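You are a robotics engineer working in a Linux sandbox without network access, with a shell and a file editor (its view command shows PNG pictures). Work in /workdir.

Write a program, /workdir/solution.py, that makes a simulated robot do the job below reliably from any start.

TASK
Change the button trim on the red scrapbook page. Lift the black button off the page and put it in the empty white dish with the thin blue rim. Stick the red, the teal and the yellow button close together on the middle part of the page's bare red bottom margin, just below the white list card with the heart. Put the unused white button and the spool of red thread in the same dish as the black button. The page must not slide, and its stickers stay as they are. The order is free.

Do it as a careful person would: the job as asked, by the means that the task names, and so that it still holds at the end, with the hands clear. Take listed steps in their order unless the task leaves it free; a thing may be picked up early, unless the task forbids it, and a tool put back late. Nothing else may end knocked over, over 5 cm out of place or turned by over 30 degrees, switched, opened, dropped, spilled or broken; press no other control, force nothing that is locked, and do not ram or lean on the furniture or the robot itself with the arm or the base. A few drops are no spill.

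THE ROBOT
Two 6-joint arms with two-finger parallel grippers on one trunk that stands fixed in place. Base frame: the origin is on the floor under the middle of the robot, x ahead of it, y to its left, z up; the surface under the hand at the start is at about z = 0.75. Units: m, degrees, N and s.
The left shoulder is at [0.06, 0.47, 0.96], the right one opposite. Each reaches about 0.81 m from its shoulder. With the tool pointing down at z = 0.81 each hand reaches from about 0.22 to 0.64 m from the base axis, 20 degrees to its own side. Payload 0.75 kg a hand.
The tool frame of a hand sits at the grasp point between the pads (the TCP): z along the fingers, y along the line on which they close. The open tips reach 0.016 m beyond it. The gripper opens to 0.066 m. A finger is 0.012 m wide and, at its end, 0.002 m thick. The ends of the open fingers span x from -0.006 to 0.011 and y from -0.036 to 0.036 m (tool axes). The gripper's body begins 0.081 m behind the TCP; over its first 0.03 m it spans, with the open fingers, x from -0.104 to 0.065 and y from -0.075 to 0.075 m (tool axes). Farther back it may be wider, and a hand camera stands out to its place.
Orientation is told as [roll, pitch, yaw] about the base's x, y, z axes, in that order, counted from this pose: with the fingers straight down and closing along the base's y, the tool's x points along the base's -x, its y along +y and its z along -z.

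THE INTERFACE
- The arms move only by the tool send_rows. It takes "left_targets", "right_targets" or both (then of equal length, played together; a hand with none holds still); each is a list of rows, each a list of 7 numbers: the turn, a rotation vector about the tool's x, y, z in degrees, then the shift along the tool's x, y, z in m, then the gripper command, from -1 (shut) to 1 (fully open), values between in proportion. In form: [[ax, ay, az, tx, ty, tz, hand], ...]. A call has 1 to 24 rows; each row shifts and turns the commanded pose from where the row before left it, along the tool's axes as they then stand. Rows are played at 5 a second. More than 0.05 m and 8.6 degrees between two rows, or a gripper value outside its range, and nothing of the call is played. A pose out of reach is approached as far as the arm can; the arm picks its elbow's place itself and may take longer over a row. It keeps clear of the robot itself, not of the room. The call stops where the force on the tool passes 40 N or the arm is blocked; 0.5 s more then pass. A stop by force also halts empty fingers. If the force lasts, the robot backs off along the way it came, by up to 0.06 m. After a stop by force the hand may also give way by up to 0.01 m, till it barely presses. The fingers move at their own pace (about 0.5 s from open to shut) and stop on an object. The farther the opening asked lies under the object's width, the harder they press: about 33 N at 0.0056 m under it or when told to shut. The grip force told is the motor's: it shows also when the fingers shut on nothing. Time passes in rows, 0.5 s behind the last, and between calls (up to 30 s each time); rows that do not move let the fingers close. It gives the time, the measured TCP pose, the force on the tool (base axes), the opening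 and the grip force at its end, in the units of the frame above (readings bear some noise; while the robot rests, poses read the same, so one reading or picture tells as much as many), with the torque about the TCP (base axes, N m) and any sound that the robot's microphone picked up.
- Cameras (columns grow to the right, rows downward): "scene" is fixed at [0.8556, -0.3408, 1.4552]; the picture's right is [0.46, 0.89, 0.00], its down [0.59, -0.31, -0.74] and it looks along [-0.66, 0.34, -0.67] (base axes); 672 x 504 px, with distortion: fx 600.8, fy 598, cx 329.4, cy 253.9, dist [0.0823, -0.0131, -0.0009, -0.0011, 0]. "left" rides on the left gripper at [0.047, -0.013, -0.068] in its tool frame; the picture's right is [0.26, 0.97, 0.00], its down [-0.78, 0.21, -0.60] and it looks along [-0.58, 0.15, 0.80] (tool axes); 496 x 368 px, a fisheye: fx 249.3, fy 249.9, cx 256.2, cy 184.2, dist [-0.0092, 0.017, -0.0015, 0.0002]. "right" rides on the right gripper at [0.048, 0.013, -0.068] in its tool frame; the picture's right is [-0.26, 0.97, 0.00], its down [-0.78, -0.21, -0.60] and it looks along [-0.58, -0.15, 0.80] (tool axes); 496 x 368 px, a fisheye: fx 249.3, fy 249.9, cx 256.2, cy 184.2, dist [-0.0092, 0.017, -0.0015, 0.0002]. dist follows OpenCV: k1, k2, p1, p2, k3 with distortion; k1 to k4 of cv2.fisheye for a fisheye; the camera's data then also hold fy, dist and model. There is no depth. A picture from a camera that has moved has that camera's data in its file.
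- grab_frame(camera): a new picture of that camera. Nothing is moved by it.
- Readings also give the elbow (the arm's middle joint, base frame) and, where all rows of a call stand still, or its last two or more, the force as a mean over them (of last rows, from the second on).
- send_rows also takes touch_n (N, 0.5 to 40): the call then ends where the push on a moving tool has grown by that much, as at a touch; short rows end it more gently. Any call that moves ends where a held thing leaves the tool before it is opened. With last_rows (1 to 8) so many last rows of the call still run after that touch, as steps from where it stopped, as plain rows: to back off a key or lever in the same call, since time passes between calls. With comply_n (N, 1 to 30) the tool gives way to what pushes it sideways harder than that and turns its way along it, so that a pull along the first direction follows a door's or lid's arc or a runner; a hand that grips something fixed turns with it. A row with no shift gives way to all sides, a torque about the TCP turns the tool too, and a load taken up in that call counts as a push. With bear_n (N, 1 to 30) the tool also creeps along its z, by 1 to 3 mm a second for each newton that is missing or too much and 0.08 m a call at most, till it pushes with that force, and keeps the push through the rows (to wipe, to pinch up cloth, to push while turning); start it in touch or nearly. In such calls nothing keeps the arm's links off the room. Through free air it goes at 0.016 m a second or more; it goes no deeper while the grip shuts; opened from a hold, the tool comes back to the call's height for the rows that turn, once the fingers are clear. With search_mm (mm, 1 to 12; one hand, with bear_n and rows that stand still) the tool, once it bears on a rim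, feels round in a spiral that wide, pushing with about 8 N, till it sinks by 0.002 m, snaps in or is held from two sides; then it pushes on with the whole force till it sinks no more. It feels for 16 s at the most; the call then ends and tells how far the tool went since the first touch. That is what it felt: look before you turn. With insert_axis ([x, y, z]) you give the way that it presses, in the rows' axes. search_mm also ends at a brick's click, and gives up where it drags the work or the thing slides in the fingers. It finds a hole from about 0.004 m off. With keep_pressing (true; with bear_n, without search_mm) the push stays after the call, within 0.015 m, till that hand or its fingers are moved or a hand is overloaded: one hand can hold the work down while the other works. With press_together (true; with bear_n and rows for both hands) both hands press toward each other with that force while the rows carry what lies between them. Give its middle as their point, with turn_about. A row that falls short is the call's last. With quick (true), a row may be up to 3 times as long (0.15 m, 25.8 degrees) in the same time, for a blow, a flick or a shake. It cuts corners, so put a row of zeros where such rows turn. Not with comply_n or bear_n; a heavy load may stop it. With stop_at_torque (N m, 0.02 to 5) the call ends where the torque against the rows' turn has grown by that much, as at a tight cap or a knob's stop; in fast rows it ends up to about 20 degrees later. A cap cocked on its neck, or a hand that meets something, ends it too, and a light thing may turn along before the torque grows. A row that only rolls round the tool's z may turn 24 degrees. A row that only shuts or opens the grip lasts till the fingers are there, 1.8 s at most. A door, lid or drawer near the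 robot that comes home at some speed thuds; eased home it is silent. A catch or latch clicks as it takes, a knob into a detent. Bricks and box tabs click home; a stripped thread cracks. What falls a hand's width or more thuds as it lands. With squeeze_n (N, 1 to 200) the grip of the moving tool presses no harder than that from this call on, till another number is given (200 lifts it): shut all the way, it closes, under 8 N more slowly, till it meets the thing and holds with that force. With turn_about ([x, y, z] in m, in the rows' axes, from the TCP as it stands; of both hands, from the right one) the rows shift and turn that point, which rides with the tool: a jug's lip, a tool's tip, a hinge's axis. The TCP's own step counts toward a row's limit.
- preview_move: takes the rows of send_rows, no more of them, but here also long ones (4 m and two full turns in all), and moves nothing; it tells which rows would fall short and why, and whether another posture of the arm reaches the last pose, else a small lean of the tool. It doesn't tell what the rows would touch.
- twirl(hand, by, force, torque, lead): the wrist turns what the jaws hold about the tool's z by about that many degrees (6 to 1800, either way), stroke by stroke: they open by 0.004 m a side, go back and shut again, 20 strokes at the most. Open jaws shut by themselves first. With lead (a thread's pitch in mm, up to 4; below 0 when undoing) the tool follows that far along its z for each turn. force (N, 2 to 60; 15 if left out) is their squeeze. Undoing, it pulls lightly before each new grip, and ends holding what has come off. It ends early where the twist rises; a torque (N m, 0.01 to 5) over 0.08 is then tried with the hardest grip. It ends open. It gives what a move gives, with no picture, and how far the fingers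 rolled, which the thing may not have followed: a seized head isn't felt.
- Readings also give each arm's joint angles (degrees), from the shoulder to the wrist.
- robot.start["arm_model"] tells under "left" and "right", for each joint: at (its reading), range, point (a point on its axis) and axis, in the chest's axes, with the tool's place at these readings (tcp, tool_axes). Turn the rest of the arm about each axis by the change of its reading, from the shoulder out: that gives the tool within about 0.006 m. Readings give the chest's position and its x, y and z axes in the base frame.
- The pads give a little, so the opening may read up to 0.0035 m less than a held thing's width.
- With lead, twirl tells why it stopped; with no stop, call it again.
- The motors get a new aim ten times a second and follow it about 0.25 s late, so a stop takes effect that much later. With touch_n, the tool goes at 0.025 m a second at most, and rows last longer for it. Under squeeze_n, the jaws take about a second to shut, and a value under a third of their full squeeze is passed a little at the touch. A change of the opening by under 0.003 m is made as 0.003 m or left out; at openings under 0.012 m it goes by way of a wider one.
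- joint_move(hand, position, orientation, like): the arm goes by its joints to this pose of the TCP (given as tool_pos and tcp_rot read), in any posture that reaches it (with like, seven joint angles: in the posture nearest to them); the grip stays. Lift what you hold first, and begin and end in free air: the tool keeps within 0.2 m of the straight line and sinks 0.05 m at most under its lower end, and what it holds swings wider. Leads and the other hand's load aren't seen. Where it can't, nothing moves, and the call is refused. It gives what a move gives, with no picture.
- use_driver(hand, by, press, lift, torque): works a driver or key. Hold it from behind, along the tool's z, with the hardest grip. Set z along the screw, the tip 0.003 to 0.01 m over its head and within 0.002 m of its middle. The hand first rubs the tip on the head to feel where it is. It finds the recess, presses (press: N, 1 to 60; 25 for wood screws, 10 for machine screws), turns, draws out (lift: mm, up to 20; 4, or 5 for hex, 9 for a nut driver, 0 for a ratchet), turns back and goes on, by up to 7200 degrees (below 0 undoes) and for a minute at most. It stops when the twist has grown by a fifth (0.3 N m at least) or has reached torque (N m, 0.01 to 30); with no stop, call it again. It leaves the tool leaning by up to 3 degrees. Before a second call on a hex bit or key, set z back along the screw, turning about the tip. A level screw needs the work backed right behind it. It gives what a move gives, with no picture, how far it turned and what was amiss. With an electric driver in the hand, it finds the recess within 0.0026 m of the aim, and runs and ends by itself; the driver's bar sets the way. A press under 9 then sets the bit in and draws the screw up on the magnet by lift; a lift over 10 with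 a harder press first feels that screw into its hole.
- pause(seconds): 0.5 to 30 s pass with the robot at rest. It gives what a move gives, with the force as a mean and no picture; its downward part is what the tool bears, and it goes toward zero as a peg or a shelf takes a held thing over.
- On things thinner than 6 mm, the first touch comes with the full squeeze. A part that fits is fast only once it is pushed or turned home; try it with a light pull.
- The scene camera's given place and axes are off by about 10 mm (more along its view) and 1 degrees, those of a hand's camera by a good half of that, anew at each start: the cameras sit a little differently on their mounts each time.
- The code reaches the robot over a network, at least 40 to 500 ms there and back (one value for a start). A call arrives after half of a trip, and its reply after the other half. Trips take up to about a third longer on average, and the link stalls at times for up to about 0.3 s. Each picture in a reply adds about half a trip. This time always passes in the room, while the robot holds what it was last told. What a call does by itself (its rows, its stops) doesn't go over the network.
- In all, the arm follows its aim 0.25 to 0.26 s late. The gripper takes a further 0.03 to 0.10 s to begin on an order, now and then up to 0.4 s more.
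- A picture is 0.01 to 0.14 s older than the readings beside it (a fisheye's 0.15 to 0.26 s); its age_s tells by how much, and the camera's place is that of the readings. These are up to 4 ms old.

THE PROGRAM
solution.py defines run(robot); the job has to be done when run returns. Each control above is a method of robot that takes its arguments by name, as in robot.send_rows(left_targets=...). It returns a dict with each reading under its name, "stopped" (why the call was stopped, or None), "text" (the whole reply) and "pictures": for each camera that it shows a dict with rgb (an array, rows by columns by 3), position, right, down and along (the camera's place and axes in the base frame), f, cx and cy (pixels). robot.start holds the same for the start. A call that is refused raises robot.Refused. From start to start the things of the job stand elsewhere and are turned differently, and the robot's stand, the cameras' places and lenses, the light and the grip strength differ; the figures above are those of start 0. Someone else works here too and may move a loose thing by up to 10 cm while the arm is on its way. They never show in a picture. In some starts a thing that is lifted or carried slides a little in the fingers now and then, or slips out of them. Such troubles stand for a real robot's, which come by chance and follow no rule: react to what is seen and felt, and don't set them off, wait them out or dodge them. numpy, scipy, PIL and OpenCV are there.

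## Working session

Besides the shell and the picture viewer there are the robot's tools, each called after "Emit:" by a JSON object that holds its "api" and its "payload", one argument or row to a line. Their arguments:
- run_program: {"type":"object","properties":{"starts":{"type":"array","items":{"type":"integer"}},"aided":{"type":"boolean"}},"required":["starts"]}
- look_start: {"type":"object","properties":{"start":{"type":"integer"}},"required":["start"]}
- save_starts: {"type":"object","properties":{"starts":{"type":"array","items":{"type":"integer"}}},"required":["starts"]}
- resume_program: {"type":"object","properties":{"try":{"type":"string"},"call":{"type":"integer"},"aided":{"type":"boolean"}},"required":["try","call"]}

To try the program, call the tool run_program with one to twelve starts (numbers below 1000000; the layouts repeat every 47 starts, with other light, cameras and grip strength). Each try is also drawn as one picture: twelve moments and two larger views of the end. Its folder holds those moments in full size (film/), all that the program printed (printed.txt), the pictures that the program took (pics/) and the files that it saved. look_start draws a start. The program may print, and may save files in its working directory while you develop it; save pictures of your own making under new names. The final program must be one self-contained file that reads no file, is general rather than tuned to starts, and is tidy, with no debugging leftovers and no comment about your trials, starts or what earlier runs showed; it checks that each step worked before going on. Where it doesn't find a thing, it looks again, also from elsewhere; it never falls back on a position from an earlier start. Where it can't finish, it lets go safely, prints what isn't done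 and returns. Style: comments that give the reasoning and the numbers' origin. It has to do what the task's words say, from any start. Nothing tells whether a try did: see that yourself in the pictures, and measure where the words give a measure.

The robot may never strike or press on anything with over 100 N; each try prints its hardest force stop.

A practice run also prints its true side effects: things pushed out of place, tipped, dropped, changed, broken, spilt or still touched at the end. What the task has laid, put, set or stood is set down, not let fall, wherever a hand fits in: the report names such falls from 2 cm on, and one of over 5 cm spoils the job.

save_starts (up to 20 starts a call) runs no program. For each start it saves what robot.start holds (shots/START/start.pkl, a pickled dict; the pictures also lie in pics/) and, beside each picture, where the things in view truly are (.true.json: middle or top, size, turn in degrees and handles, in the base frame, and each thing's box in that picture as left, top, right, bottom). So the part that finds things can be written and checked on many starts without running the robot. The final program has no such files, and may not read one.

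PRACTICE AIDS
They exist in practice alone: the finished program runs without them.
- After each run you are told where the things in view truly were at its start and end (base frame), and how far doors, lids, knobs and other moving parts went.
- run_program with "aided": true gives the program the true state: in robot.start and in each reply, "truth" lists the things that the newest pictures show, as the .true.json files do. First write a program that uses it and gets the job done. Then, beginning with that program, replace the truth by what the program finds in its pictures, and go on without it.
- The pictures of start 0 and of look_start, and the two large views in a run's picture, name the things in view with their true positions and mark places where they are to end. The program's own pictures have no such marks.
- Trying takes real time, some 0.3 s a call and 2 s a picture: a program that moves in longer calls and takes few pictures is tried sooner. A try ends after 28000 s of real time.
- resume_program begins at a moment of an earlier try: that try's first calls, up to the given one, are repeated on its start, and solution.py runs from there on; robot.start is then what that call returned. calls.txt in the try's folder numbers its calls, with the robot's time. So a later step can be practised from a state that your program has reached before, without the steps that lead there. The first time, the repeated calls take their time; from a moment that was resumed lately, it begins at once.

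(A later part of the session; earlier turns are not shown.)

```bash
cd /workdir && wc -l src/*.py dev/*.py && cat src/1_geom.py src/2_arm.py
```

```text
   217 src/1_geom.py
   163 src/2_arm.py
   136 src/3_calib.py
   101 src/4_page.py
   165 src/5_things.py
    76 src/6_plan.py
   166 src/7_bench.py
   210 src/8_job.py
    34 dev/base.py
    77 dev/bundle.py
    37 dev/cam.py
     7 dev/data.py
    43 dev/dbg.py
    54 dev/exp1.py
    44 dev/exp2.py
    56 dev/exp3.py
    30 dev/exp4.py
    28 dev/expbase.py
    67 dev/fing.py
    34 dev/kin.py
    15 dev/mont.py
    15 dev/replay.py
    68 dev/rk.py
    24 dev/slide.py
    19 dev/spy.py
    14 dev/tcentre.py
    13 dev/tdet.py
    11 dev/tnear.py
    15 dev/tpage.py
    25 dev/tplan.py
    18 dev/trace.py
    18 dev/truth.py
  2000 total
"""Change the button trim on a scrapbook page.

The arms' readings are a centimetre and some degrees off, so the program first calibrates joints and
cameras against the print on the page and against its own fingertips. Each thing is then taken and set
down under the eye of the hand's camera, with the fingers leaning away from the shoulder: upright they
do not reach the page. Units: metres, degrees, newtons; base frame unless told otherwise.
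"""
import collections
import contextlib
import itertools

import cv2
import numpy as np
from scipy import ndimage
from scipy.optimize import least_squares
from scipy.spatial.transform import Rotation

TABLE = 0.75                    # the work surface, as given
PAPER = TABLE + 0.0003          # the page's red paper; its photos and cards lie up to 5 mm higher
UP = np.array([0.0, 0.0, 1.0])

# Outline of a finger's end in the tool frame, with y counted outward from the pad: far end and near end of
# the back's edge, the two corners of the tip, far end of the pad's edge. Measured in the hand cameras.
FINGER = np.array([[13.46, 11.76, -8.0], [8.42, 1.97, 16.0], [5.81, 0.07, 16.06],
                   [-1.27, -0.04, 15.86], [-12.24, 2.98, -15.0]]) / 1000
TIP = np.array([-0.0013, 0.0, 0.016])   # between the two tip corners that are lowest when the hand leans
FULL_GAP = 0.066
SQUEEZE = 20                    # holds a button against a 5 N press, and leaves the thread undented


class Trouble(Exception):
    """A step did not work out; the text says what was seen."""


class Halt(Trouble):
    """The robot ended a move early."""


# ---------------------------------------------------------------- geometry

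def turn(axis, degrees):
    """Rotation matrix about x, y or z (axis 0, 1 or 2)."""
    c, s = np.cos(np.radians(degrees)), np.sin(np.radians(degrees))
    i, j = (axis + 1) % 3, (axis + 2) % 3
    m = np.eye(3)
    m[i, i], m[i, j], m[j, i], m[j, j] = c, -s, s, c
    return m


def twist(vector):
    """Rotation matrix of a rotation vector in degrees."""
    return cv2.Rodrigues(np.radians(np.asarray(vector, float)))[0]


def unit(degrees):
    """Level unit vector(s) of a compass direction."""
    return np.stack([np.cos(np.radians(degrees)), np.sin(np.radians(degrees))], -1)


def bearing(vector):
    return np.degrees(np.arctan2(vector[1], vector[0]))


def wrap(degrees):
    return (degrees + 180) % 360 - 180


def at(xy, z):
    """Point(s) above xy at height z."""
    xy = np.asarray(xy, float)[..., :2]
    return np.concatenate([xy, np.broadcast_to(z, xy.shape[:-1])[..., None]], -1)


def apart(a, b):
    """Level distance."""
    return np.linalg.norm(np.asarray(a)[..., :2] - np.asarray(b)[..., :2], axis=-1)


def leaning(heading, tilt):
    """Tool axes with the fingers pointing tilt degrees off the vertical toward heading.

    The jaws close level, across the heading, and the hand's camera is on top: at a tilt of 29 degrees it
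    looks straight down on the fingertips.
    """
    return turn(2, heading) @ turn(1, -tilt) @ np.diag([1.0, -1.0, -1.0])


class Chain:
    """Kinematics of one arm. Joints: swing, lift, elbow bend, forearm roll, wrist bend, hand roll."""

    TOOL = turn(1, 90)      # tool axes in the forearm's frame with a straight wrist

    def __init__(self, start, side):
        model = start["arm_model"][side]
        points = np.array(model["point"])
        self.shoulder = points[1] + start["chest position"]
        self.upper = np.linalg.norm(points[3] - points[1])
        self.fore = np.linalg.norm(points[5] - points[3])
        self.hand = np.linalg.norm(model["tcp"] - points[5])

    def forward(self, q):
        swing = turn(2, q[0])
        forearm = swing @ turn(1, q[2] - q[1])
        axes = forearm @ turn(0, q[3]) @ turn(1, q[4]) @ turn(0, q[5]) @ self.TOOL
        elbow = self.shoulder + self.upper * (swing @ turn(1, -q[1]))[:, 0]
        return elbow + self.fore * forearm[:, 0] + self.hand * axes[:, 2], axes

    def inverse(self, position, axes):
        """Joints with the elbow up and the wrist bent down; beyond reach the elbow comes out straight."""
        wrist = position - self.hand * axes[:, 2] - self.shoulder
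        span, a, b = np.linalg.norm(wrist), self.upper, self.fore
        bend = np.arccos(np.clip((span ** 2 - a * a - b * b) / (2 * a * b), -1, 1))
        lift = np.degrees(np.arcsin(wrist[2] / span) + np.arctan2(b * np.sin(bend), a + b * np.cos(bend)))
        swing, bend = bearing(wrist), np.degrees(bend)
        m = (turn(2, swing) @ turn(1, bend - lift)).T @ axes @ self.TOOL.T
        wrist_joints = np.arctan2([m[1, 0], np.hypot(m[0, 1], m[0, 2]), m[0, 1]], [-m[2, 0], m[0, 0], m[0, 2]])
        return np.r_[swing, lift, bend, np.degrees(wrist_joints)]


# ---------------------------------------------------------------- cameras

def sample(image, pixels):
    """Image values (all channels) at fractional pixels of any shape."""
    flat = np.nan_to_num(pixels).astype(np.float32)
    rows = flat.reshape(-1, flat.shape[-2], 2)
    values = cv2.remap(image, rows, None, cv2.INTER_LINEAR, borderMode=cv2.BORDER_CONSTANT)
    return values.reshape(pixels.shape[:-1] + image.shape[2:])


class View:
    """A picture with its lens. Its pose follows the owner's calibration (an Arm or the SceneCamera)."""

    def __init__(self, picture, owner, q=None, gap=None):
        self.rgb = np.asarray(picture["rgb"], np.float32)
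        self.focal = np.array([picture["f"], picture.get("fy", picture["f"])])
        self.middle = np.array([picture["cx"], picture["cy"]])
        self.dist = np.array(picture.get("dist", np.zeros(5)), float)
        self.fisheye = picture.get("model") == "fisheye"
        self.owner, self.q, self.gap = owner, q, gap
        self.features = None
        self.place()
        self.valid = self.usable_pixels()

    def place(self):
        self.position, self.axes = self.owner.camera_pose(self.q, self.owner.errors)

    def pixels(self, rays):
        """Pixels of directions given in the camera's axes."""
        d, across = self.dist, np.hypot(rays[..., 0], rays[..., 1]) + 1e-12
        angle = np.arctan2(across, rays[..., 2])
        if self.fisheye:
            t = np.minimum(angle, 1.6) ** 2
            flat = rays[..., :2] * (angle * (1 + t * (d[0] + t * (d[1] + t * (d[2] + t * d[3])))) / across)[..., None]
        else:
            radius = np.tan(np.minimum(angle, 0.9))     # the lens formula holds only near the picture
            x, y, t = rays[..., 0] * radius / across, rays[..., 1] * radius / across, radius ** 2
            k = 1 + t * (d[0] + t * (d[1] + t * d[4]))
            flat = np.stack([x * k + 2 * d[2] * x * y + d[3] * (t + 2 * x * x),
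                             y * k + d[2] * (t + 2 * y * y) + 2 * d[3] * x * y], -1)
        return flat * self.focal + self.middle

    def project(self, points):
        return self.pixels((points - self.position) @ self.axes)

    def usable_pixels(self):
        """1 where the picture shows the room: not the fingers, nor the fisheye's dark corners."""
        valid = np.zeros(self.rgb.shape[:2], np.float32)
        valid[2:-2, 2:-2] = 1
        if self.q is None:
            return valid
        rows, columns = np.indices(valid.shape)
        valid[np.hypot(columns - self.middle[0], rows - self.middle[1]) > 1.04 * self.focal[0]] = 0
        position, axes = self.owner.mount(self.owner.errors)
        bulk = np.vstack([[[0.02, 0.08, -0.07], [0.022, 0.028, -0.042]], FINGER, [[-0.03, 0.004, -0.07], [-0.03, 0.08, -0.07]]])
        for side in (1, -1):
            corners = (bulk + [0, self.gap / 2, 0]) * [1, side, 1]
            outline = np.concatenate([np.linspace(a, b, 8) for a, b in zip(corners, np.roll(corners, -1, 0))])
            outline = np.round(self.pixels((outline - position) @ axes)).astype(np.int32)
            cv2.fillPoly(valid, [outline], 0)
            cv2.polylines(valid, [outline], True, 0, 5)
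        return valid

    def colours(self, points):
        """Colours at points in the room, and whether the picture shows each."""
        pixels = self.project(points)
        return sample(self.rgb, pixels), sample(self.valid, pixels) > 0.99


class Grid:
    """A square patch of the table as an image: rows run along x, columns along y."""

    def __init__(self, middle, half, step):
        self.step, self.corner = step, np.asarray(middle)[:2] - half
        count = np.round(2 * np.broadcast_to(half, 2) / step).astype(int) + 1
        self.xy = self.corner + step * np.moveaxis(np.indices(count), 0, -1)

    def picture(self, view, z):
        """What the view shows of the level plane at height z, as seen from straight above."""
        return view.colours(at(self.xy, z))


def picture_pose(picture):
    axes = np.column_stack([picture["right"], picture["down"], picture["along"]])
    return np.array(picture["position"], float), Rotation.from_matrix(axes).as_matrix()


class SceneCamera:
    """The fixed camera; errors are its shift (mm) and its turn (degrees) from the given pose."""

    SPREAD = np.array([10, 10, 10, 1, 1, 1.0])      # as given for this camera

    def __init__(self, picture):
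        self.position, self.axes = picture_pose(picture)
        self.errors = np.zeros(6)

    def camera_pose(self, _, errors):
        return self.position + errors[:3] / 1000, twist(errors[3:]) @ self.axes
# ---------------------------------------------------------------- the arms

class Arm:
    """One arm with its camera. Joint vectors q are as read; points and axes are true, by the calibration.

    errors: six joint offsets (degrees), then the camera's shift (mm) and turn (degrees) on its mount.
    """

    SPREAD = np.array([1.5, 1, 1, 2.5, 2, 2, 5, 5, 5, 0.4, 0.4, 0.5])
    # How far a joint's command must come back before friction lets the joint turn round: a little under
    # what the readings show, so that a correction falls short rather than overshoots.
    PLAY = np.array([0.25, 2.0, 0.7, 0.6, 0.5, 0.6])

    def __init__(self, robot, side):
        self.robot, self.side, self.chain = robot, side, Chain(robot.start, side)
        self.outward = 1 if side == "left" else -1
        self.errors = np.zeros(12)
        self.read(robot.start)
        position, axes = self.chain.forward(self.q)
        camera, camera_axes = picture_pose(robot.start["pictures"][side])
        self.given_mount = (camera - position) @ axes, axes.T @ camera_axes
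        self.command = self.q.copy()
        self.opening, self.load = FULL_GAP, None
        self.lead = np.array([-self.PLAY / 2, self.PLAY / 2])   # command minus reading, moving back and forth
        self.lead[:, 1] += 0.5                                  # the arm's weight makes the lift joint sag

    def read(self, reply):
        # The pose is told ten times finer than the joint angles, so the joints are taken from it.
        roll, pitch, yaw = reply[self.side + "_tcp_rot"]
        axes = turn(2, yaw) @ turn(1, pitch) @ turn(0, roll) @ np.diag([-1.0, 1.0, -1.0])
        self.q = self.chain.inverse(np.array(reply[self.side + "_tool_pos"]), axes)
        self.gap = reply[self.side + "_finger_gap"]

    def mount(self, errors):
        return self.given_mount[0] + errors[6:9] / 1000, twist(errors[9:]) @ self.given_mount[1]

    def camera_pose(self, q, errors):
        position, axes = self.chain.forward(q + errors[:6])
        shift, mount_axes = self.mount(errors)
        return position + axes @ shift, axes @ mount_axes

    def pose(self, q=None):
        """The true place of the fingertips and the tool's true axes."""
        position, axes = self.chain.forward((self.q if q is None else q) + self.errors[:6])
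        return position + axes @ TIP, axes

    @property
    def tip(self):
        return self.pose()[0]

    def joints(self, tip, axes):
        return self.chain.inverse(tip - axes @ TIP, axes) - self.errors[:6]

    def levers(self, q=None):
        """How the fingertips move (m per degree) with each joint, as columns."""
        q = self.q if q is None else q
        tip = self.pose(q)[0]
        return np.column_stack([(self.pose(q + 0.1 * e)[0] - tip) * 10 for e in np.eye(6)])

    def look(self):
        picture = self.robot.grab_frame(camera=self.side)["pictures"][self.side]
        return View(picture, self, self.q.copy(), self.gap)

    def play(self, commands, step=0.04, rests=2, **options):
        """Command a list of joint vectors, in rows of at most step and 7.5 degrees, then some rows of rest."""
        grip = float(np.clip(2 * self.opening / FULL_GAP - 1, -1, 1))

        def row(a, b):
            (position, axes), (next_position, next_axes) = self.chain.forward(a), self.chain.forward(b)
            return np.r_[Rotation.from_matrix(axes.T @ next_axes).as_rotvec(degrees=True), (next_position - position) @ axes]

        def rows_between(a, b):
            for count in itertools.count(1):
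                stations = np.linspace(a, b, count + 1)
                parts = np.array([row(*pair) for pair in zip(stations, stations[1:])])
                if np.linalg.norm(parts[:, :3], axis=1).max() < 7.5 and np.linalg.norm(parts[:, 3:], axis=1).max() < step:
                    return parts.tolist()

        commands = [self.command, *commands]
        rows = [part for pair in zip(commands, commands[1:]) for part in rows_between(*pair)] + [[0.0] * 6] * rests
        for part in np.array_split(rows, -(-len(rows) // 24)):
            reply = self.robot.send_rows(**{self.side + "_targets": [[*r, grip] for r in part.tolist()]}, **options)
            self.read(reply)
            if reply["stopped"] or "out of reach" in reply["text"]:
                self.command = self.q.copy()    # the robot takes its command back to where the hand got
                raise Halt(f"the {self.side} hand was {reply['stopped'] or 'sent out of reach'}")
        self.command = np.array(commands[-1])

    def follow(self, path, **options):
        """Move through joint vectors, leading each joint by what its friction needs in its direction."""
        lead, turned_at, sense, commands = self.command - self.q, self.q, np.zeros(6), []
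        for before, q in zip([self.q, *path], path):
            way = np.sign(q - before) * (abs(q - before) > 0.02)
            turned_at = np.where((way != 0) & (way != sense), before, turned_at)
            sense = np.where(way != 0, way, sense)
            lead = np.select([way > 0, way < 0], [np.maximum(lead, self.lead[1]), np.minimum(lead, self.lead[0])], lead)
            commands.append(q + lead)
        self.play(commands, **options)
        for joint in np.flatnonzero((self.q - turned_at) * sense > 0.1):
            forth, lag = int(sense[joint] > 0), (self.command - self.q)[joint]
            self.lead[forth, joint] = lag
            if joint != 1:      # the lift joint's friction grows with its load: one way tells little of the other
                self.lead[1 - forth, joint] = lag - sense[joint] * self.PLAY[joint]

    def nudge(self, goal):
        """A move of a few millimetres by swing, lift and wrist alone.

        The nearly straight elbow would have to turn far for it, and make the lift joint turn round.
        """
        joints, levers = [0, 1, 4], self.levers()
        change = np.zeros(6)
        change[joints] = np.linalg.solve(levers[:, joints], goal - self.tip)
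        change[abs(change) * np.linalg.norm(levers, axis=0) < 0.0004] = 0
        self.follow([self.q + change], step=0.006, rests=1)

    def lift_step(self, height):
        """The turn of the lift joint alone that raises the tips by height.

        Friction holds the other joints meanwhile, so the tips do not wander while they touch the page.
        """
        return np.eye(6)[1] * height / self.levers()[2, 1]

    def grip(self, opening):
        self.opening = opening
        self.play([], rests=2, squeeze_n=SQUEEZE)

    def check_load(self):
        """The pads give, so a held thing reads up to 3.5 mm thinner than it is."""
        load = self.load
        if load and not -0.0045 < self.gap - load.waist < 0.002:
            load.xy, self.load = self.tip[:2], None
            raise Trouble(f"the {load.name} is not held: the fingers are {self.gap * 1000:.0f} mm apart")

    def aim(self, goal, tolerance):
        """Bring the tips to where the lift joint alone takes them down to goal; tells how far off they stay."""
        for tries_left in range(5, -1, -1):
            lever = self.levers()[:, 1]
            arc, height = lever / lever[2], self.tip[2] - goal[2]
            miss = apart(self.tip, goal + arc * height)
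            if miss < tolerance or not tries_left:
                return miss
            # Each nudge goes down a little: turning the lift joint round would cost its whole play.
            self.nudge(goal + arc * max(height - 0.0008, min(height, 0.004)))

    def sink(self, z):
        """Lower the tips to z by the lift joint, which sticks and slips by about a millimetre."""
        for _ in range(6):
            rest = self.tip[2] - z
            if rest < 0.0005:
                break
            self.play([self.command - self.lift_step(max(rest - 0.001, 0.001))], step=0.0015, rests=1)

    def press(self, z, depth, rests):
        """Command the tips depth below z, rest there, and take the command back into the lift joint's play,
        so that the hand neither drops nor rises when it lets go."""
        sag = self.command[1] - self.q[1]
        self.play([self.command - self.lift_step(self.tip[2] - z + depth)], step=0.002, rests=rests)
        self.play([self.command + np.eye(6)[1] * (self.q[1] - self.command[1] + sag + self.PLAY[1] / 2)], step=0.006, rests=0)

    def rise(self, height):
        """Straight up; by the lift joint alone at first, as the others would move before it has turned round."""
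        tip, axes = self.pose()
        self.follow([self.q + self.lift_step(0.012), self.joints(tip + height * UP, axes)], step=0.008, rests=1)
```

```bash
cd /workdir && cat src/3_calib.py src/4_page.py
```

```text
# ---------------------------------------------------------------- calibration

def finger_outline(view, errors):
    """Pixels along the edges of both open fingers, and the normals that point off them."""
    position, axes = view.owner.mount(errors)
    pixels, normals = [], []
    for side in (1, -1):
        corners = (FINGER + [0, view.gap / 2, 0]) * [1, side, 1]
        for first, count in ((0, 10), (2, 6), (3, 12)):
            a, b = corners[first], corners[first + 1]
            points = a + np.linspace(0.15, 0.85, count)[:, None] * (b - a)
            edge = view.pixels((points - position) @ axes)
            along = np.gradient(edge, axis=0) * side
            pixels.append(edge)
            normals.append(along[:, ::-1] * [-1, 1] / np.linalg.norm(along, axis=1)[:, None])
    return np.vstack(pixels), np.vstack(normals)


def find_fingers(views):
    """Find the open fingers' edges in one hand's pictures and fit the camera's mount to them.

    Returns the misfit (pixels) as a function of that arm's errors.
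    """
    view, arm = views[0], views[0].owner
    # The background changes from picture to picture and is mostly light; the black fingers stay.
    light = np.percentile([v.rgb.max(2) for v in views], 75, axis=0).astype(np.float32)
    light = np.minimum(light / np.median(light[:80, 150:350]), 0.8)
    blurred = cv2.GaussianBlur(light, (0, 0), 1.5)
    # The mount is off by up to 15 mm, which is 40 pixels at the fingertips: first a plain search.
    shifts = np.array(list(itertools.product(range(-44, 45, 2), repeat=2)))[:, None]
    best = []
    for depth in range(-16, 17, 4):
        edge, normals = finger_outline(view, np.r_[np.zeros(8), depth, 0, 0, 0])
        step = (sample(blurred, edge + shifts + 3 * normals) - sample(blurred, edge + shifts - 3 * normals)).mean(1)
        best.append((step.max(), edge + shifts[step.argmax()]))
    contrast, found = max(best, key=lambda entry: entry[0])
    if contrast < 0.15:
        raise Trouble(f"the {arm.side} camera does not show its fingers")

    def with_mount(mount):
        return np.r_[arm.errors[:6], mount, np.zeros(6 - len(mount))]

    mount = least_squares(lambda m: (finger_outline(view, with_mount(m))[0] - found).ravel(), np.zeros(3)).x
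    mount = np.r_[mount, 0, 0, 0]
    sharp = cv2.GaussianBlur(light, (0, 0), 0.7)
    for width in (5, 3, 2):
        edge, normals = finger_outline(view, with_mount(mount))
        offsets = np.arange(-width, width + 0.01, 0.1)
        across = edge[:, None] + offsets[:, None] * normals[:, None]
        step = sample(sharp, across + 0.7 * normals[:, None]) - sample(sharp, across - 0.7 * normals[:, None])
        found = edge + offsets[step.argmax(1)][:, None] * normals

        def misfit(errors, found=found, normals=normals):
            return ((finger_outline(view, errors)[0] - found) * normals).sum(1)

        mount = least_squares(lambda m: np.r_[misfit(with_mount(m)) / 0.5, m / arm.SPREAD[6:]], mount, loss="soft_l1").x
    arm.errors = with_mount(mount)
    return misfit


class Calibration:
    """Fits the joints' offsets and the cameras' mounts so that all pictures agree on the flat page."""

    def __init__(self, owners):
        self.owners, self.views, self.pairs, self.fingers = owners, [], [], {}
        self.sift = cv2.SIFT_create(1500, contrastThreshold=0.02)

    def describe(self, view, page):
        """Features of the page's print: place, ray, descriptor, and whether each is on the red paper."""
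        grid = Grid(page.middle, 0.21, 0.0007)
        rgb, valid = grid.picture(view, PAPER)
        valid &= page.covers(grid.xy, 0.02)
        mask = cv2.erode(valid.astype(np.uint8), np.ones((15, 15), np.uint8))
        points, descriptors = self.sift.detectAndCompute(rgb.mean(2).astype(np.uint8), mask)
        if len(points) < 20:
            return None
        xy = grid.corner + grid.step * np.array([point.pt[::-1] for point in points])
        rays = (at(xy, PAPER) - view.position) @ view.axes
        red = cv2.blur((rgb[..., 0] > 1.4 * rgb[..., 1:].max(2)).astype(np.float32), (15, 15))
        on_paper = red[tuple(np.round((xy - grid.corner) / grid.step).astype(int).T)] > 0.6
        return xy, rays / np.linalg.norm(rays, axis=1)[:, None], descriptors, on_paper

    @staticmethod
    def match(a, b):
        """Rays of the same spots of print in two views, or None."""
        pairs = np.array([(m.queryIdx, m.trainIdx) for m, second in cv2.BFMatcher().knnMatch(a[2], b[2], k=2)
                          if m.distance < 0.75 * second.distance and apart(a[0][m.queryIdx], b[0][m.trainIdx]) < 0.07])
        if len(pairs) < 20:
            return None
        _, agree = cv2.findHomography(a[0][pairs[:, 0]] * 1000, b[0][pairs[:, 1]] * 1000, cv2.RANSAC, 1.5)
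        if agree is None or agree.sum() < 20:
            return None
        pairs = pairs[agree[:, 0] > 0]
        on_paper = a[3][pairs[:, 0]]
        pairs = np.vstack([part[::len(part) // 30 + 1] for part in (pairs[on_paper], pairs[~on_paper])])
        return a[1][pairs[:, 0]], b[1][pairs[:, 1]], a[3][pairs[:, 0]]

    def add(self, view, page):
        view.features = self.describe(view, page)
        if view.features is None:
            return
        for other in self.views:
            rays = self.match(view.features, other.features)
            if rays is not None:
                self.pairs.append((view, other, *rays))
        self.views.append(view)

    def links(self, owner):
        """How many pairs of this owner's own views share print."""
        return sum(a.owner is owner and b.owner is owner for a, b, *_ in self.pairs)

    def misfit(self, vector):
        errors = dict(zip(self.owners, np.split(vector, np.cumsum([len(o.errors) for o in self.owners])[:-1])))
        poses = {view: view.owner.camera_pose(view.q, errors[view.owner]) for view in self.views}
        parts = []
        for a, b, rays_a, rays_b, on_paper in self.pairs:
            spots, slopes, pixel = [], [], []
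            for view, rays in ((a, rays_a), (b, rays_b)):
                position, rays = poses[view][0], rays @ poses[view][1].T
                slopes.append(rays[:, :2] / rays[:, 2:])
                spots.append(position[:2] + (PAPER - position[2]) * slopes[-1])
                pixel.append((PAPER - position[2]) / rays[:, 2] / view.focal[0])
            gap, parallax, noise = spots[0] - spots[1], slopes[0] - slopes[1], 0.5 * np.hypot(*pixel)
            # Print off the red paper lies at an unknown height: leave out what a height would explain.
            height = ~on_paper * (gap * parallax).sum(1) / ((parallax ** 2).sum(1) + (noise / 0.005) ** 2)
            parts.append(((gap - height[:, None] * parallax) / noise[:, None]).ravel())
        parts += [misfit(errors[arm]) / 0.3 for arm, misfit in self.fingers.items()]
        return np.concatenate(parts + [errors[owner] / owner.SPREAD for owner in self.owners])

    def solve(self):
        vector = np.concatenate([owner.errors for owner in self.owners])
        vector = least_squares(self.misfit, vector, loss="soft_l1", max_nfev=25, ftol=1e-5).x
        for owner in self.owners:
            owner.errors, vector = vector[:len(owner.errors)], vector[len(owner.errors):]
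        for view in self.views:
            view.place()
# ---------------------------------------------------------------- the page

def ramp(value, low, high):
    """0 at low, 1 at high, linear between."""
    return np.clip((value - low) / (high - low), 0, 1)


def tints(rgb):
    """Red and blue against green as log ratios, which shade and exposure leave nearly alone."""
    logs = np.log(rgb + 8)
    return logs[..., 0] - logs[..., 1], logs[..., 2] - logs[..., 1]


def redness(rgb):
    red, blue = tints(rgb)
    return ramp(red, 0.25, 0.5) * ramp(blue, -0.45, -0.25)


def blueness(rgb):
    red, blue = tints(rgb)
    return ramp(blue - red, 0.4, 0.7) * ramp(blue, 0.1, 0.25)


class Page:
    """The 12 inch page. Its own frame: u to the right and v upward as one reads it, from its middle."""

    HALF = 0.1525
    # What covers the red paper, as (left, right, bottom, top), measured on a flattened picture of the page:
    # left photo with its stickers, the strip beside it, typewriter, list card, right panel, dotted tab.
    COVERED = np.array([[-152.5, -33, -82, 98], [-152.5, -102, -123, 0], [-102, -49, -107, 0],
                        [-58, 17.5, -99, 4], [24, 152.5, -113, 94], [47.5, 86, -139, 117]]) / 1000
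    SKIES = np.array([[-125, -33, -35, 57], [40, 110, -60, 87]]) / 1000     # the blue of the photos

    def __init__(self, views):
        """Search the whole table, at any turn, for the pattern of red paper and blue photos."""
        grid, patch = Grid((0.6, 0.0), np.array([0.5, 0.7]), 0.005), Grid((0, 0), 0.26, 0.005)
        pictures = [grid.picture(view, PAPER) for view in views]
        pictures = [(rgb, valid & (rgb.max(-1) > 60)) for rgb, valid in pictures]      # the arms are black
        count = sum(valid for _, valid in pictures)
        red, blue = (np.float32(sum(colour(rgb) * valid for rgb, valid in pictures) / np.maximum(count, 1))
                     for colour in (redness, blueness))

        def overlap(image, pattern):
            return cv2.filter2D(np.float32(image), -1, np.float32(pattern), borderType=cv2.BORDER_CONSTANT)

        best = (0, None, None)
        for yaw in range(0, 360, 4):
            uv = patch.xy @ turn(2, yaw)[:2, :2]
            near = abs(uv).max(-1) < self.HALF + 0.03
            bare, sky = self.bare(uv, 0.005), self.inside(uv, self.SKIES, 0.005)
            # Colour where it belongs counts for the pose; colour elsewhere, or missing, counts against it.
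            score = overlap(red, 2.6 * bare - near) + overlap(blue, 2.6 * sky - near) - 0.6 * overlap(count > 0, bare + sky)
            if score.max() > best[0]:
                best = score.max(), grid.xy.reshape(-1, 2)[score.argmax()], yaw
        self.score, self.middle, self.yaw = best
        if self.score * grid.step ** 2 < 0.004:     # the pattern has 0.045 square metres: a tenth of it will do
            raise Trouble("the red page is not to be seen")

    @staticmethod
    def inside(uv, boxes, blur):
        """1 within any of the boxes, 0 outside, with edges that are blur wide."""
        u, v = uv[..., :1], uv[..., 1:]
        depth = np.minimum(np.minimum(u - boxes[:, 0], boxes[:, 1] - u), np.minimum(v - boxes[:, 2], boxes[:, 3] - v))
        return ramp(depth.max(-1), -blur / 2, blur / 2)

    def bare(self, uv, blur):
        return ramp(self.HALF - abs(uv).max(-1), -blur / 2, blur / 2) * (1 - self.inside(uv, self.COVERED, blur))

    def local(self, xy):
        return (np.asarray(xy)[..., :2] - self.middle) @ turn(2, self.yaw)[:2, :2]

    def world(self, uv):
        return self.middle + turn(2, self.yaw)[:2, :2] @ uv

    def covers(self, xy, margin=0.0):
        return abs(self.local(xy)).max(-1) < self.HALF + margin

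    def refine(self, views):
        """Fit the outline of the bare red paper near the bottom margin; returns the share that agrees."""
        grid = Grid(self.world((0, -0.12)), 0.2, 0.0015)
        xy, red = [], []
        for view in views:
            rgb, valid = grid.picture(view, PAPER)
            # Closing fills in the white script, whose strokes are up to 3 mm wide.
            found = cv2.morphologyEx(np.float32(redness(rgb) * valid), cv2.MORPH_CLOSE, np.ones((3, 3)))
            valid = ndimage.binary_erosion(valid, iterations=2) & self.covers(grid.xy, 0.02) & (self.local(grid.xy)[..., 1] < -0.09)
            xy.append(grid.xy[valid])
            red.append(found[valid])
        xy, red = np.vstack(xy), np.concatenate(red)
        if red.sum() * grid.step ** 2 < 0.001:
            return 0.0
        for blur in (0.02, 0.004):
            uv = self.local(xy)

            def misfit(change, uv=uv, blur=blur):
                return self.bare((uv - change[:2] / 1000) @ turn(2, change[2])[:2, :2], blur) - red

            change = least_squares(lambda c: np.r_[misfit(c), 0.1 * c], np.zeros(3), diff_step=0.01, max_nfev=15).x
            self.middle, self.yaw = self.world(change[:2] / 1000), self.yaw + change[2]
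        wanted = self.bare(self.local(xy), 0.004)
        return np.minimum(wanted, red).sum() / np.maximum(wanted, red).sum()
```

```bash
cd /workdir && cat src/5_things.py src/6_plan.py
```

```text
# ---------------------------------------------------------------- the loose things

class Flat:
    """A view flattened at one height, in millimetres, for asking what lies around every second point of it."""

    RIM = 60        # the widest circle that is asked for

    def __init__(self, view, grid, z):
        self.view, self.xy = view, grid.xy[::2, ::2]
        rgb, valid = grid.picture(view, z)
        rgb[~valid] = np.nan
        self.red, self.blue = tints(rgb)
        # Log brightness, 0 for the white table, which fills the brightest tenth of any picture.
        self.light = np.log((rgb.max(-1) + 8) / np.percentile(view.rgb.max(-1), 90))
        rays = at(self.xy, z) - view.position
        distance = np.linalg.norm(rays, axis=-1)
        self.pixel = distance * np.sqrt(distance / abs(rays[..., 2])) / view.focal[0]       # what a pixel covers

    def around(self, image, radius, count=24):
        """The image's values at count places on a circle about each point, along the first axis."""
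        padded, (rows, columns) = np.pad(image, self.RIM, constant_values=np.nan), image.shape
        steps = self.RIM + np.round(1000 * radius * unit(np.arange(count) * 360 / count)).astype(int)
        return np.stack([padded[i:i + rows:2, j:j + columns:2] for i, j in steps])

    def tinted(self, tint):
        """1 where the colour has the given hue, though gloss may halve its strength; no tint stands for grey."""
        strength = np.hypot(*tint)
        if not strength:
            return ramp(np.hypot(self.red, self.blue), 0.3, 0.17)       # lamps and cameras tinge a grey by 0.1
        along, across = (self.red * tint[0] + self.blue * tint[1]) / strength, (self.red * tint[1] - self.blue * tint[0]) / strength
        return ramp(along / strength, 0.3, 0.5) * ramp(abs(across), 0.35, 0.2)

    def darkest(self):
        return cv2.erode(np.nan_to_num(self.light, nan=9), np.ones((3, 3))) + 0 * self.light


def share(evidence):
    """Mean over a circle; NaN where less than half of the circle is in view."""
    count = np.isfinite(evidence).sum(0)
    return np.nansum(evidence, 0) / np.where(2 * count >= len(evidence), count, np.nan)


class Thing:
    """Something round. xy is where it was last seen, floor the height that it stands on.

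    The fingertips take it GRIP_HEIGHT above its floor and GRIP_AHEAD beyond its middle, and come down with
    ROOM to spare on either side.
    """

    def __init__(self, name, diameter, height, waist=None):
        self.name, self.radius, self.height, self.waist = name, diameter / 2, height, waist or diameter
        self.xy, self.floor = None, TABLE

    @property
    def top(self):
        return self.floor + self.height

    def surface(self, distance):
        """The height of its top at this distance from its middle."""
        return self.top

    def locate(self, views, middle, half, page, avoid=()):
        """Its likeliest place within a patch and how likely that is, from 0 to 1; sharper views count more."""
        grid = Grid(middle, np.asarray(half) + self.radius + 0.006, 0.001)
        total, weights = 0, 1e-9
        for view in views:
            flat = Flat(view, grid, self.top)
            likeness = self.likeness(flat, page)
            weight = np.isfinite(likeness) * np.minimum(0.0012 / flat.pixel, 1) ** 3
            total, weights = total + np.nan_to_num(likeness) * weight, weights + weight
        score = total / (weights + 0.05) * (abs(flat.xy - np.asarray(middle)[:2]) <= half).all(-1)
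        for spot in avoid:
            score[apart(flat.xy, spot) < 0.02] = 0
        best = np.unravel_index(score.argmax(), score.shape)
        return flat.xy[best], score[best]

    def centre(self, view, xy, z):
        """Its middle, to a fraction of a millimetre, within 7 mm of xy with its top at height z; or None.

        The holes give it: whatever shows through them differs from the plain face around them.
        """
        plain = self.radius - 0.003
        grid, patch = Grid(xy, plain + 0.007, 0.0002), Grid((0, 0), plain, 0.0002)
        rgb, valid = grid.picture(view, z)
        smooth = cv2.medianBlur(rgb.astype(np.uint8), 2 * round(2.5 * self.HOLE / grid.step) + 1)
        odd = np.float32(valid * ramp(abs(np.log((rgb + 8) / (smooth + 8.0))).mean(-1), 0.04, 0.2))
        scores = []
        for angle in range(0, 90, 10):
            distance = apart(patch.xy[..., None, :], self.HOLE_RING * unit(angle + np.arange(4) * 90)).min(-1)
            holes, face = distance < self.HOLE, (distance > self.HOLE) & (apart(patch.xy, (0, 0)) < plain)
            scores.append(cv2.filter2D(odd, -1, holes / holes.sum() - 2 * face / face.sum()))
        score = np.max(scores, 0) * (apart(grid.xy, xy) < 0.007)
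        self.last = score.max()
        return grid.xy.reshape(-1, 2)[score.argmax()] if score.max() > 0.15 else None


class Button(Thing):
    """5.5 mm thick, with four holes. tint is as tints() gives it."""

    HOLE, HOLE_RING = 0.00115, 0.0038
    # The tips grip 2.5 mm above its back: low enough to hold, and a press goes through it, not through them.
    GRIP_HEIGHT, GRIP_AHEAD, ROOM = 0.0025, 0.0, 0.0045

    def __init__(self, name, diameter, tint, dark=False):
        super().__init__(name, diameter, 0.0055)
        self.tint, self.dark = tint, dark

    def likeness(self, flat, page):
        colour, darkest, white = flat.tinted(self.tint), flat.darkest(), not (self.dark or any(self.tint))
        if not any(self.tint):
            colour *= abs(self.dark - ramp(flat.light, -1.3, -0.95))
        face = flat.around(flat.light, 0.0078)
        plain = share(flat.around(colour, 0.0078) * flat.around(colour, 0.75 * self.radius) * ramp(abs(face - share(face)), 0.3, 0.15))
        if white:       # white on white shows only by the ring of shade around it, 5 to 20 % deep
            beyond = flat.around(flat.light, self.radius + 0.01)
            shade = np.minimum(face, beyond + 0.04) - flat.around(darkest, self.radius + 0.001)
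            outline = share(ramp(shade, 0.02, 0.07) * ramp(abs(beyond - share(beyond)), 0.4, 0.2)) ** 3
            outline *= ramp(share(face) - share(flat.around(darkest, 0.003)), 0.01, 0.06)
        else:
            outline = share(1 - flat.around(colour, self.radius + 0.005)) ** 2
        # Four dark spots a quarter turn apart, at any of six turns, with the face's own colour between them.
        spots = flat.around(darkest, self.HOLE_RING).reshape(4, 6, *face.shape[1:]).max(0)
        between = np.roll(flat.around(flat.light, self.HOLE_RING), 3, 0).reshape(4, 6, *face.shape[1:]).mean(0)
        holes = np.nan_to_num(ramp((np.minimum(between, share(face)) - spots).max(0), 0.05, 0.3))
        # The page's print has all colours, so there the holes have to show.
        unprinted = ~page.covers(flat.xy, 0.005) | self.dark
        return np.fmax(unprinted * plain * outline * (0.7 + 0.3 * holes), 0.75 * plain ** 4 * holes)


class Spool(Thing):
    """Standing: a white top with one hole, above the red thread."""

    HOLE, HOLE_RING = 0.00325, 0.0
    # The leaning pads cross its axis a little above the tips, at about the height of its middle.
    GRIP_HEIGHT, GRIP_AHEAD, ROOM = 0.018, 0.005, 0.01

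    def likeness(self, flat, page):
        face = flat.around(flat.light, 0.009)
        plain = share(flat.around(flat.tinted((0, 0)) * ramp(flat.light, -1.5, -1.1), 0.009) * ramp(abs(face - share(face)), 0.3, 0.15))
        depth = share(face) - flat.around(flat.light, 0.001, 4).max(0)
        # Seen aslant, the thread shows beside the top; from straight above, the hole is black.
        toward = flat.view.position[:2] - flat.xy
        slant = np.linalg.norm(toward, axis=-1) / (flat.view.position[2] - self.top)
        toward /= np.linalg.norm(toward, axis=-1)[..., None] + 1e-9
        (thread, seen), (left, _), (right, _) = (
            flat.view.colours(at(flat.xy + 0.012 * toward + aside * toward[..., ::-1] * (1, -1), self.floor + 0.014))
            for aside in (0, 0.02, -0.02))
        thread = redness(thread) * (1 - 0.6 * np.maximum(redness(left), redness(right)))
        likeness = plain * np.where(seen & (slant > 0.25), thread * ramp(depth, 0.03, 0.2), ramp(depth, 0.5, 1.0))
        return likeness * np.where(page.covers(flat.xy), 0.6, 1)


class Dish(Thing):
    """A shallow white bowl; found by touch, its flat bottom is 8 mm above the table and 60 mm wide."""

    BOTTOM, FLAT = 0.008, 0.03

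    def surface(self, distance):
        return self.floor + np.interp(distance, (self.FLAT, self.radius), (self.BOTTOM, self.height))

    def likeness(self, flat, page):
        white = flat.tinted((0, 0)) * ramp(flat.light, -1.6, -1.2)
        inside, farther_in = flat.around(flat.light, self.radius - 0.0055, 36), flat.around(flat.light, self.radius - 0.0105, 36)
        rim = ramp(inside - flat.around(flat.darkest(), self.radius - 0.001, 36), 0.04, 0.14) * ramp(abs(inside - farther_in), 0.2, 0.1)
        return share(rim * flat.around(white, self.radius - 0.0055, 36)) ** 2 * np.nan_to_num(share(flat.around(white, 0.038)), nan=1)
# ---------------------------------------------------------------- poses and routes

PLATFORM_FRONT, PLATFORM_TOP = 0.17, 0.83       # the robot's own deck, which overhangs the table's near edge
TILTS = (24, 28, 32, 35, 38)                    # at 38 degrees the hand's underside is 28 mm above the tips

Stance = collections.namedtuple("Stance", "cost heading")


def hand_points(opening):
    """Points along the edges of the hand that may touch something, in the tool frame, from the tips."""
    finger = [(FINGER[3], (-0.022, 0.005, -0.045)), (FINGER[1], (0.022, 0.028, -0.042)), (FINGER[3], FINGER[1])]
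    # The rail that the fingers ride on, and the housing that hangs under it, within the given outline.
    body = [((-0.035, 0, -0.081), (-0.035, 0.075, -0.081)), ((0.035, 0, -0.081), (0.035, 0.075, -0.081)),
            ((-0.104, 0, -0.097), (-0.104, 0.025, -0.097)), ((-0.112, 0.025, -0.12), (-0.06, 0.025, -0.085))]
    half = np.vstack([np.linspace(a, b, 7) + (0, opening / 2, 0) for a, b in finger] + [np.linspace(a, b, 5) for a, b in body])
    return np.vstack([half, half * (1, -1, 1)]) - TIP


def headroom(points, things, margin):
    """The least height of the points above the things, and the deck, that lie within margin of them."""
    ground = np.where(points[:, 0] < PLATFORM_FRONT + margin, PLATFORM_TOP, 0.0)
    for thing in things:
        distance = apart(points, thing.xy)
        ground = np.where(distance < thing.radius + margin, np.maximum(ground, thing.surface(distance + margin)), ground)
    return (points[:, 2] - ground).min()


def strain(q):
    """How awkward a posture is: 0 at ease, infinite where it will not do.

    Near a straight elbow the joints' friction reads as a force of 40 N and stops the arm; near a straight
    wrist the two rolls swing about; the rolls end at 175 degrees.
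    """
    _, _, elbow, forearm_roll, wrist, hand_roll = q
    if not (28 < elbow < 150 and 18 < wrist < 115 and max(abs(forearm_roll), abs(hand_roll)) < 165):
        return np.inf
    return (max(55 - elbow, 0) / 10) ** 2 + (max(elbow - 125, 0) / 15) ** 2 + (max(34 - wrist, 0) / 7) ** 2


def best_stance(arm, tip, opening, things, tilt, dislike):
    """The heading in which this arm has the most ease and room with its fingertips at tip."""
    best, points = Stance(np.inf, 0), hand_points(opening)
    radial = bearing(tip - arm.chain.shoulder)
    for offset in range(-120, 121, 4):
        axes = leaning(radial + offset, tilt)
        # Headings turned toward the robot keep the hand's bulk off the deck, and need no long roll between them.
        cost = ((tilt - 31) / 6) ** 2 + min(((offset * arm.outward + 35) / 70) ** 2, 1.5)
        cost += strain(arm.joints(tip, axes)) + dislike(radial + offset)
        if cost < best.cost:
            placed = tip + points @ axes.T
            cost += sum(price for margin, price in ((0.015, 1), (0.008, 3), (0.003, 30)) if headroom(placed, things, margin) < margin / 3)
            best = min(best, Stance(cost, radial + offset))
    return best


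def route(arm, goal, things, cruise, hanging=0.0):
    """Joint vectors that take the tips straight to those of goal, at the height cruise or over what is higher.

    The three wrist joints turn evenly, which keeps them off their ends; the other three carry the tips.
    """
    start, end = arm.tip, arm.pose(goal)[0]
    count = int(max(apart(start, end) / 0.025, abs(goal - arm.q)[3:].max() / 7)) + 2
    postures, line = np.linspace(arm.q, goal, count), np.linspace(start, end, count)

    def carry(q, tip):
        for _ in range(3):
            q = q + np.r_[np.clip(np.linalg.solve(arm.levers(q)[:, :3], tip - arm.pose(q)[0]), -15, 15), 0, 0, 0]
        return q

    points = hand_points(arm.gap)
    for q, tip in zip(postures, line):
        placed = tip + points @ arm.pose(carry(q, tip))[1].T - hanging * UP
        # The arm tracks its path within about 12 mm.
        tip[2] += max(0.0, cruise - tip[2], 0.014 - headroom(placed, things, 0.02))
    line[:, 2] = (line[:, 2] - np.maximum(apart(line[:, None], line) - 0.025, 0)).max(1)     # climb early, at 45 degrees
    return [carry(q, tip) for q, tip in zip(postures, line)] + [goal]
```

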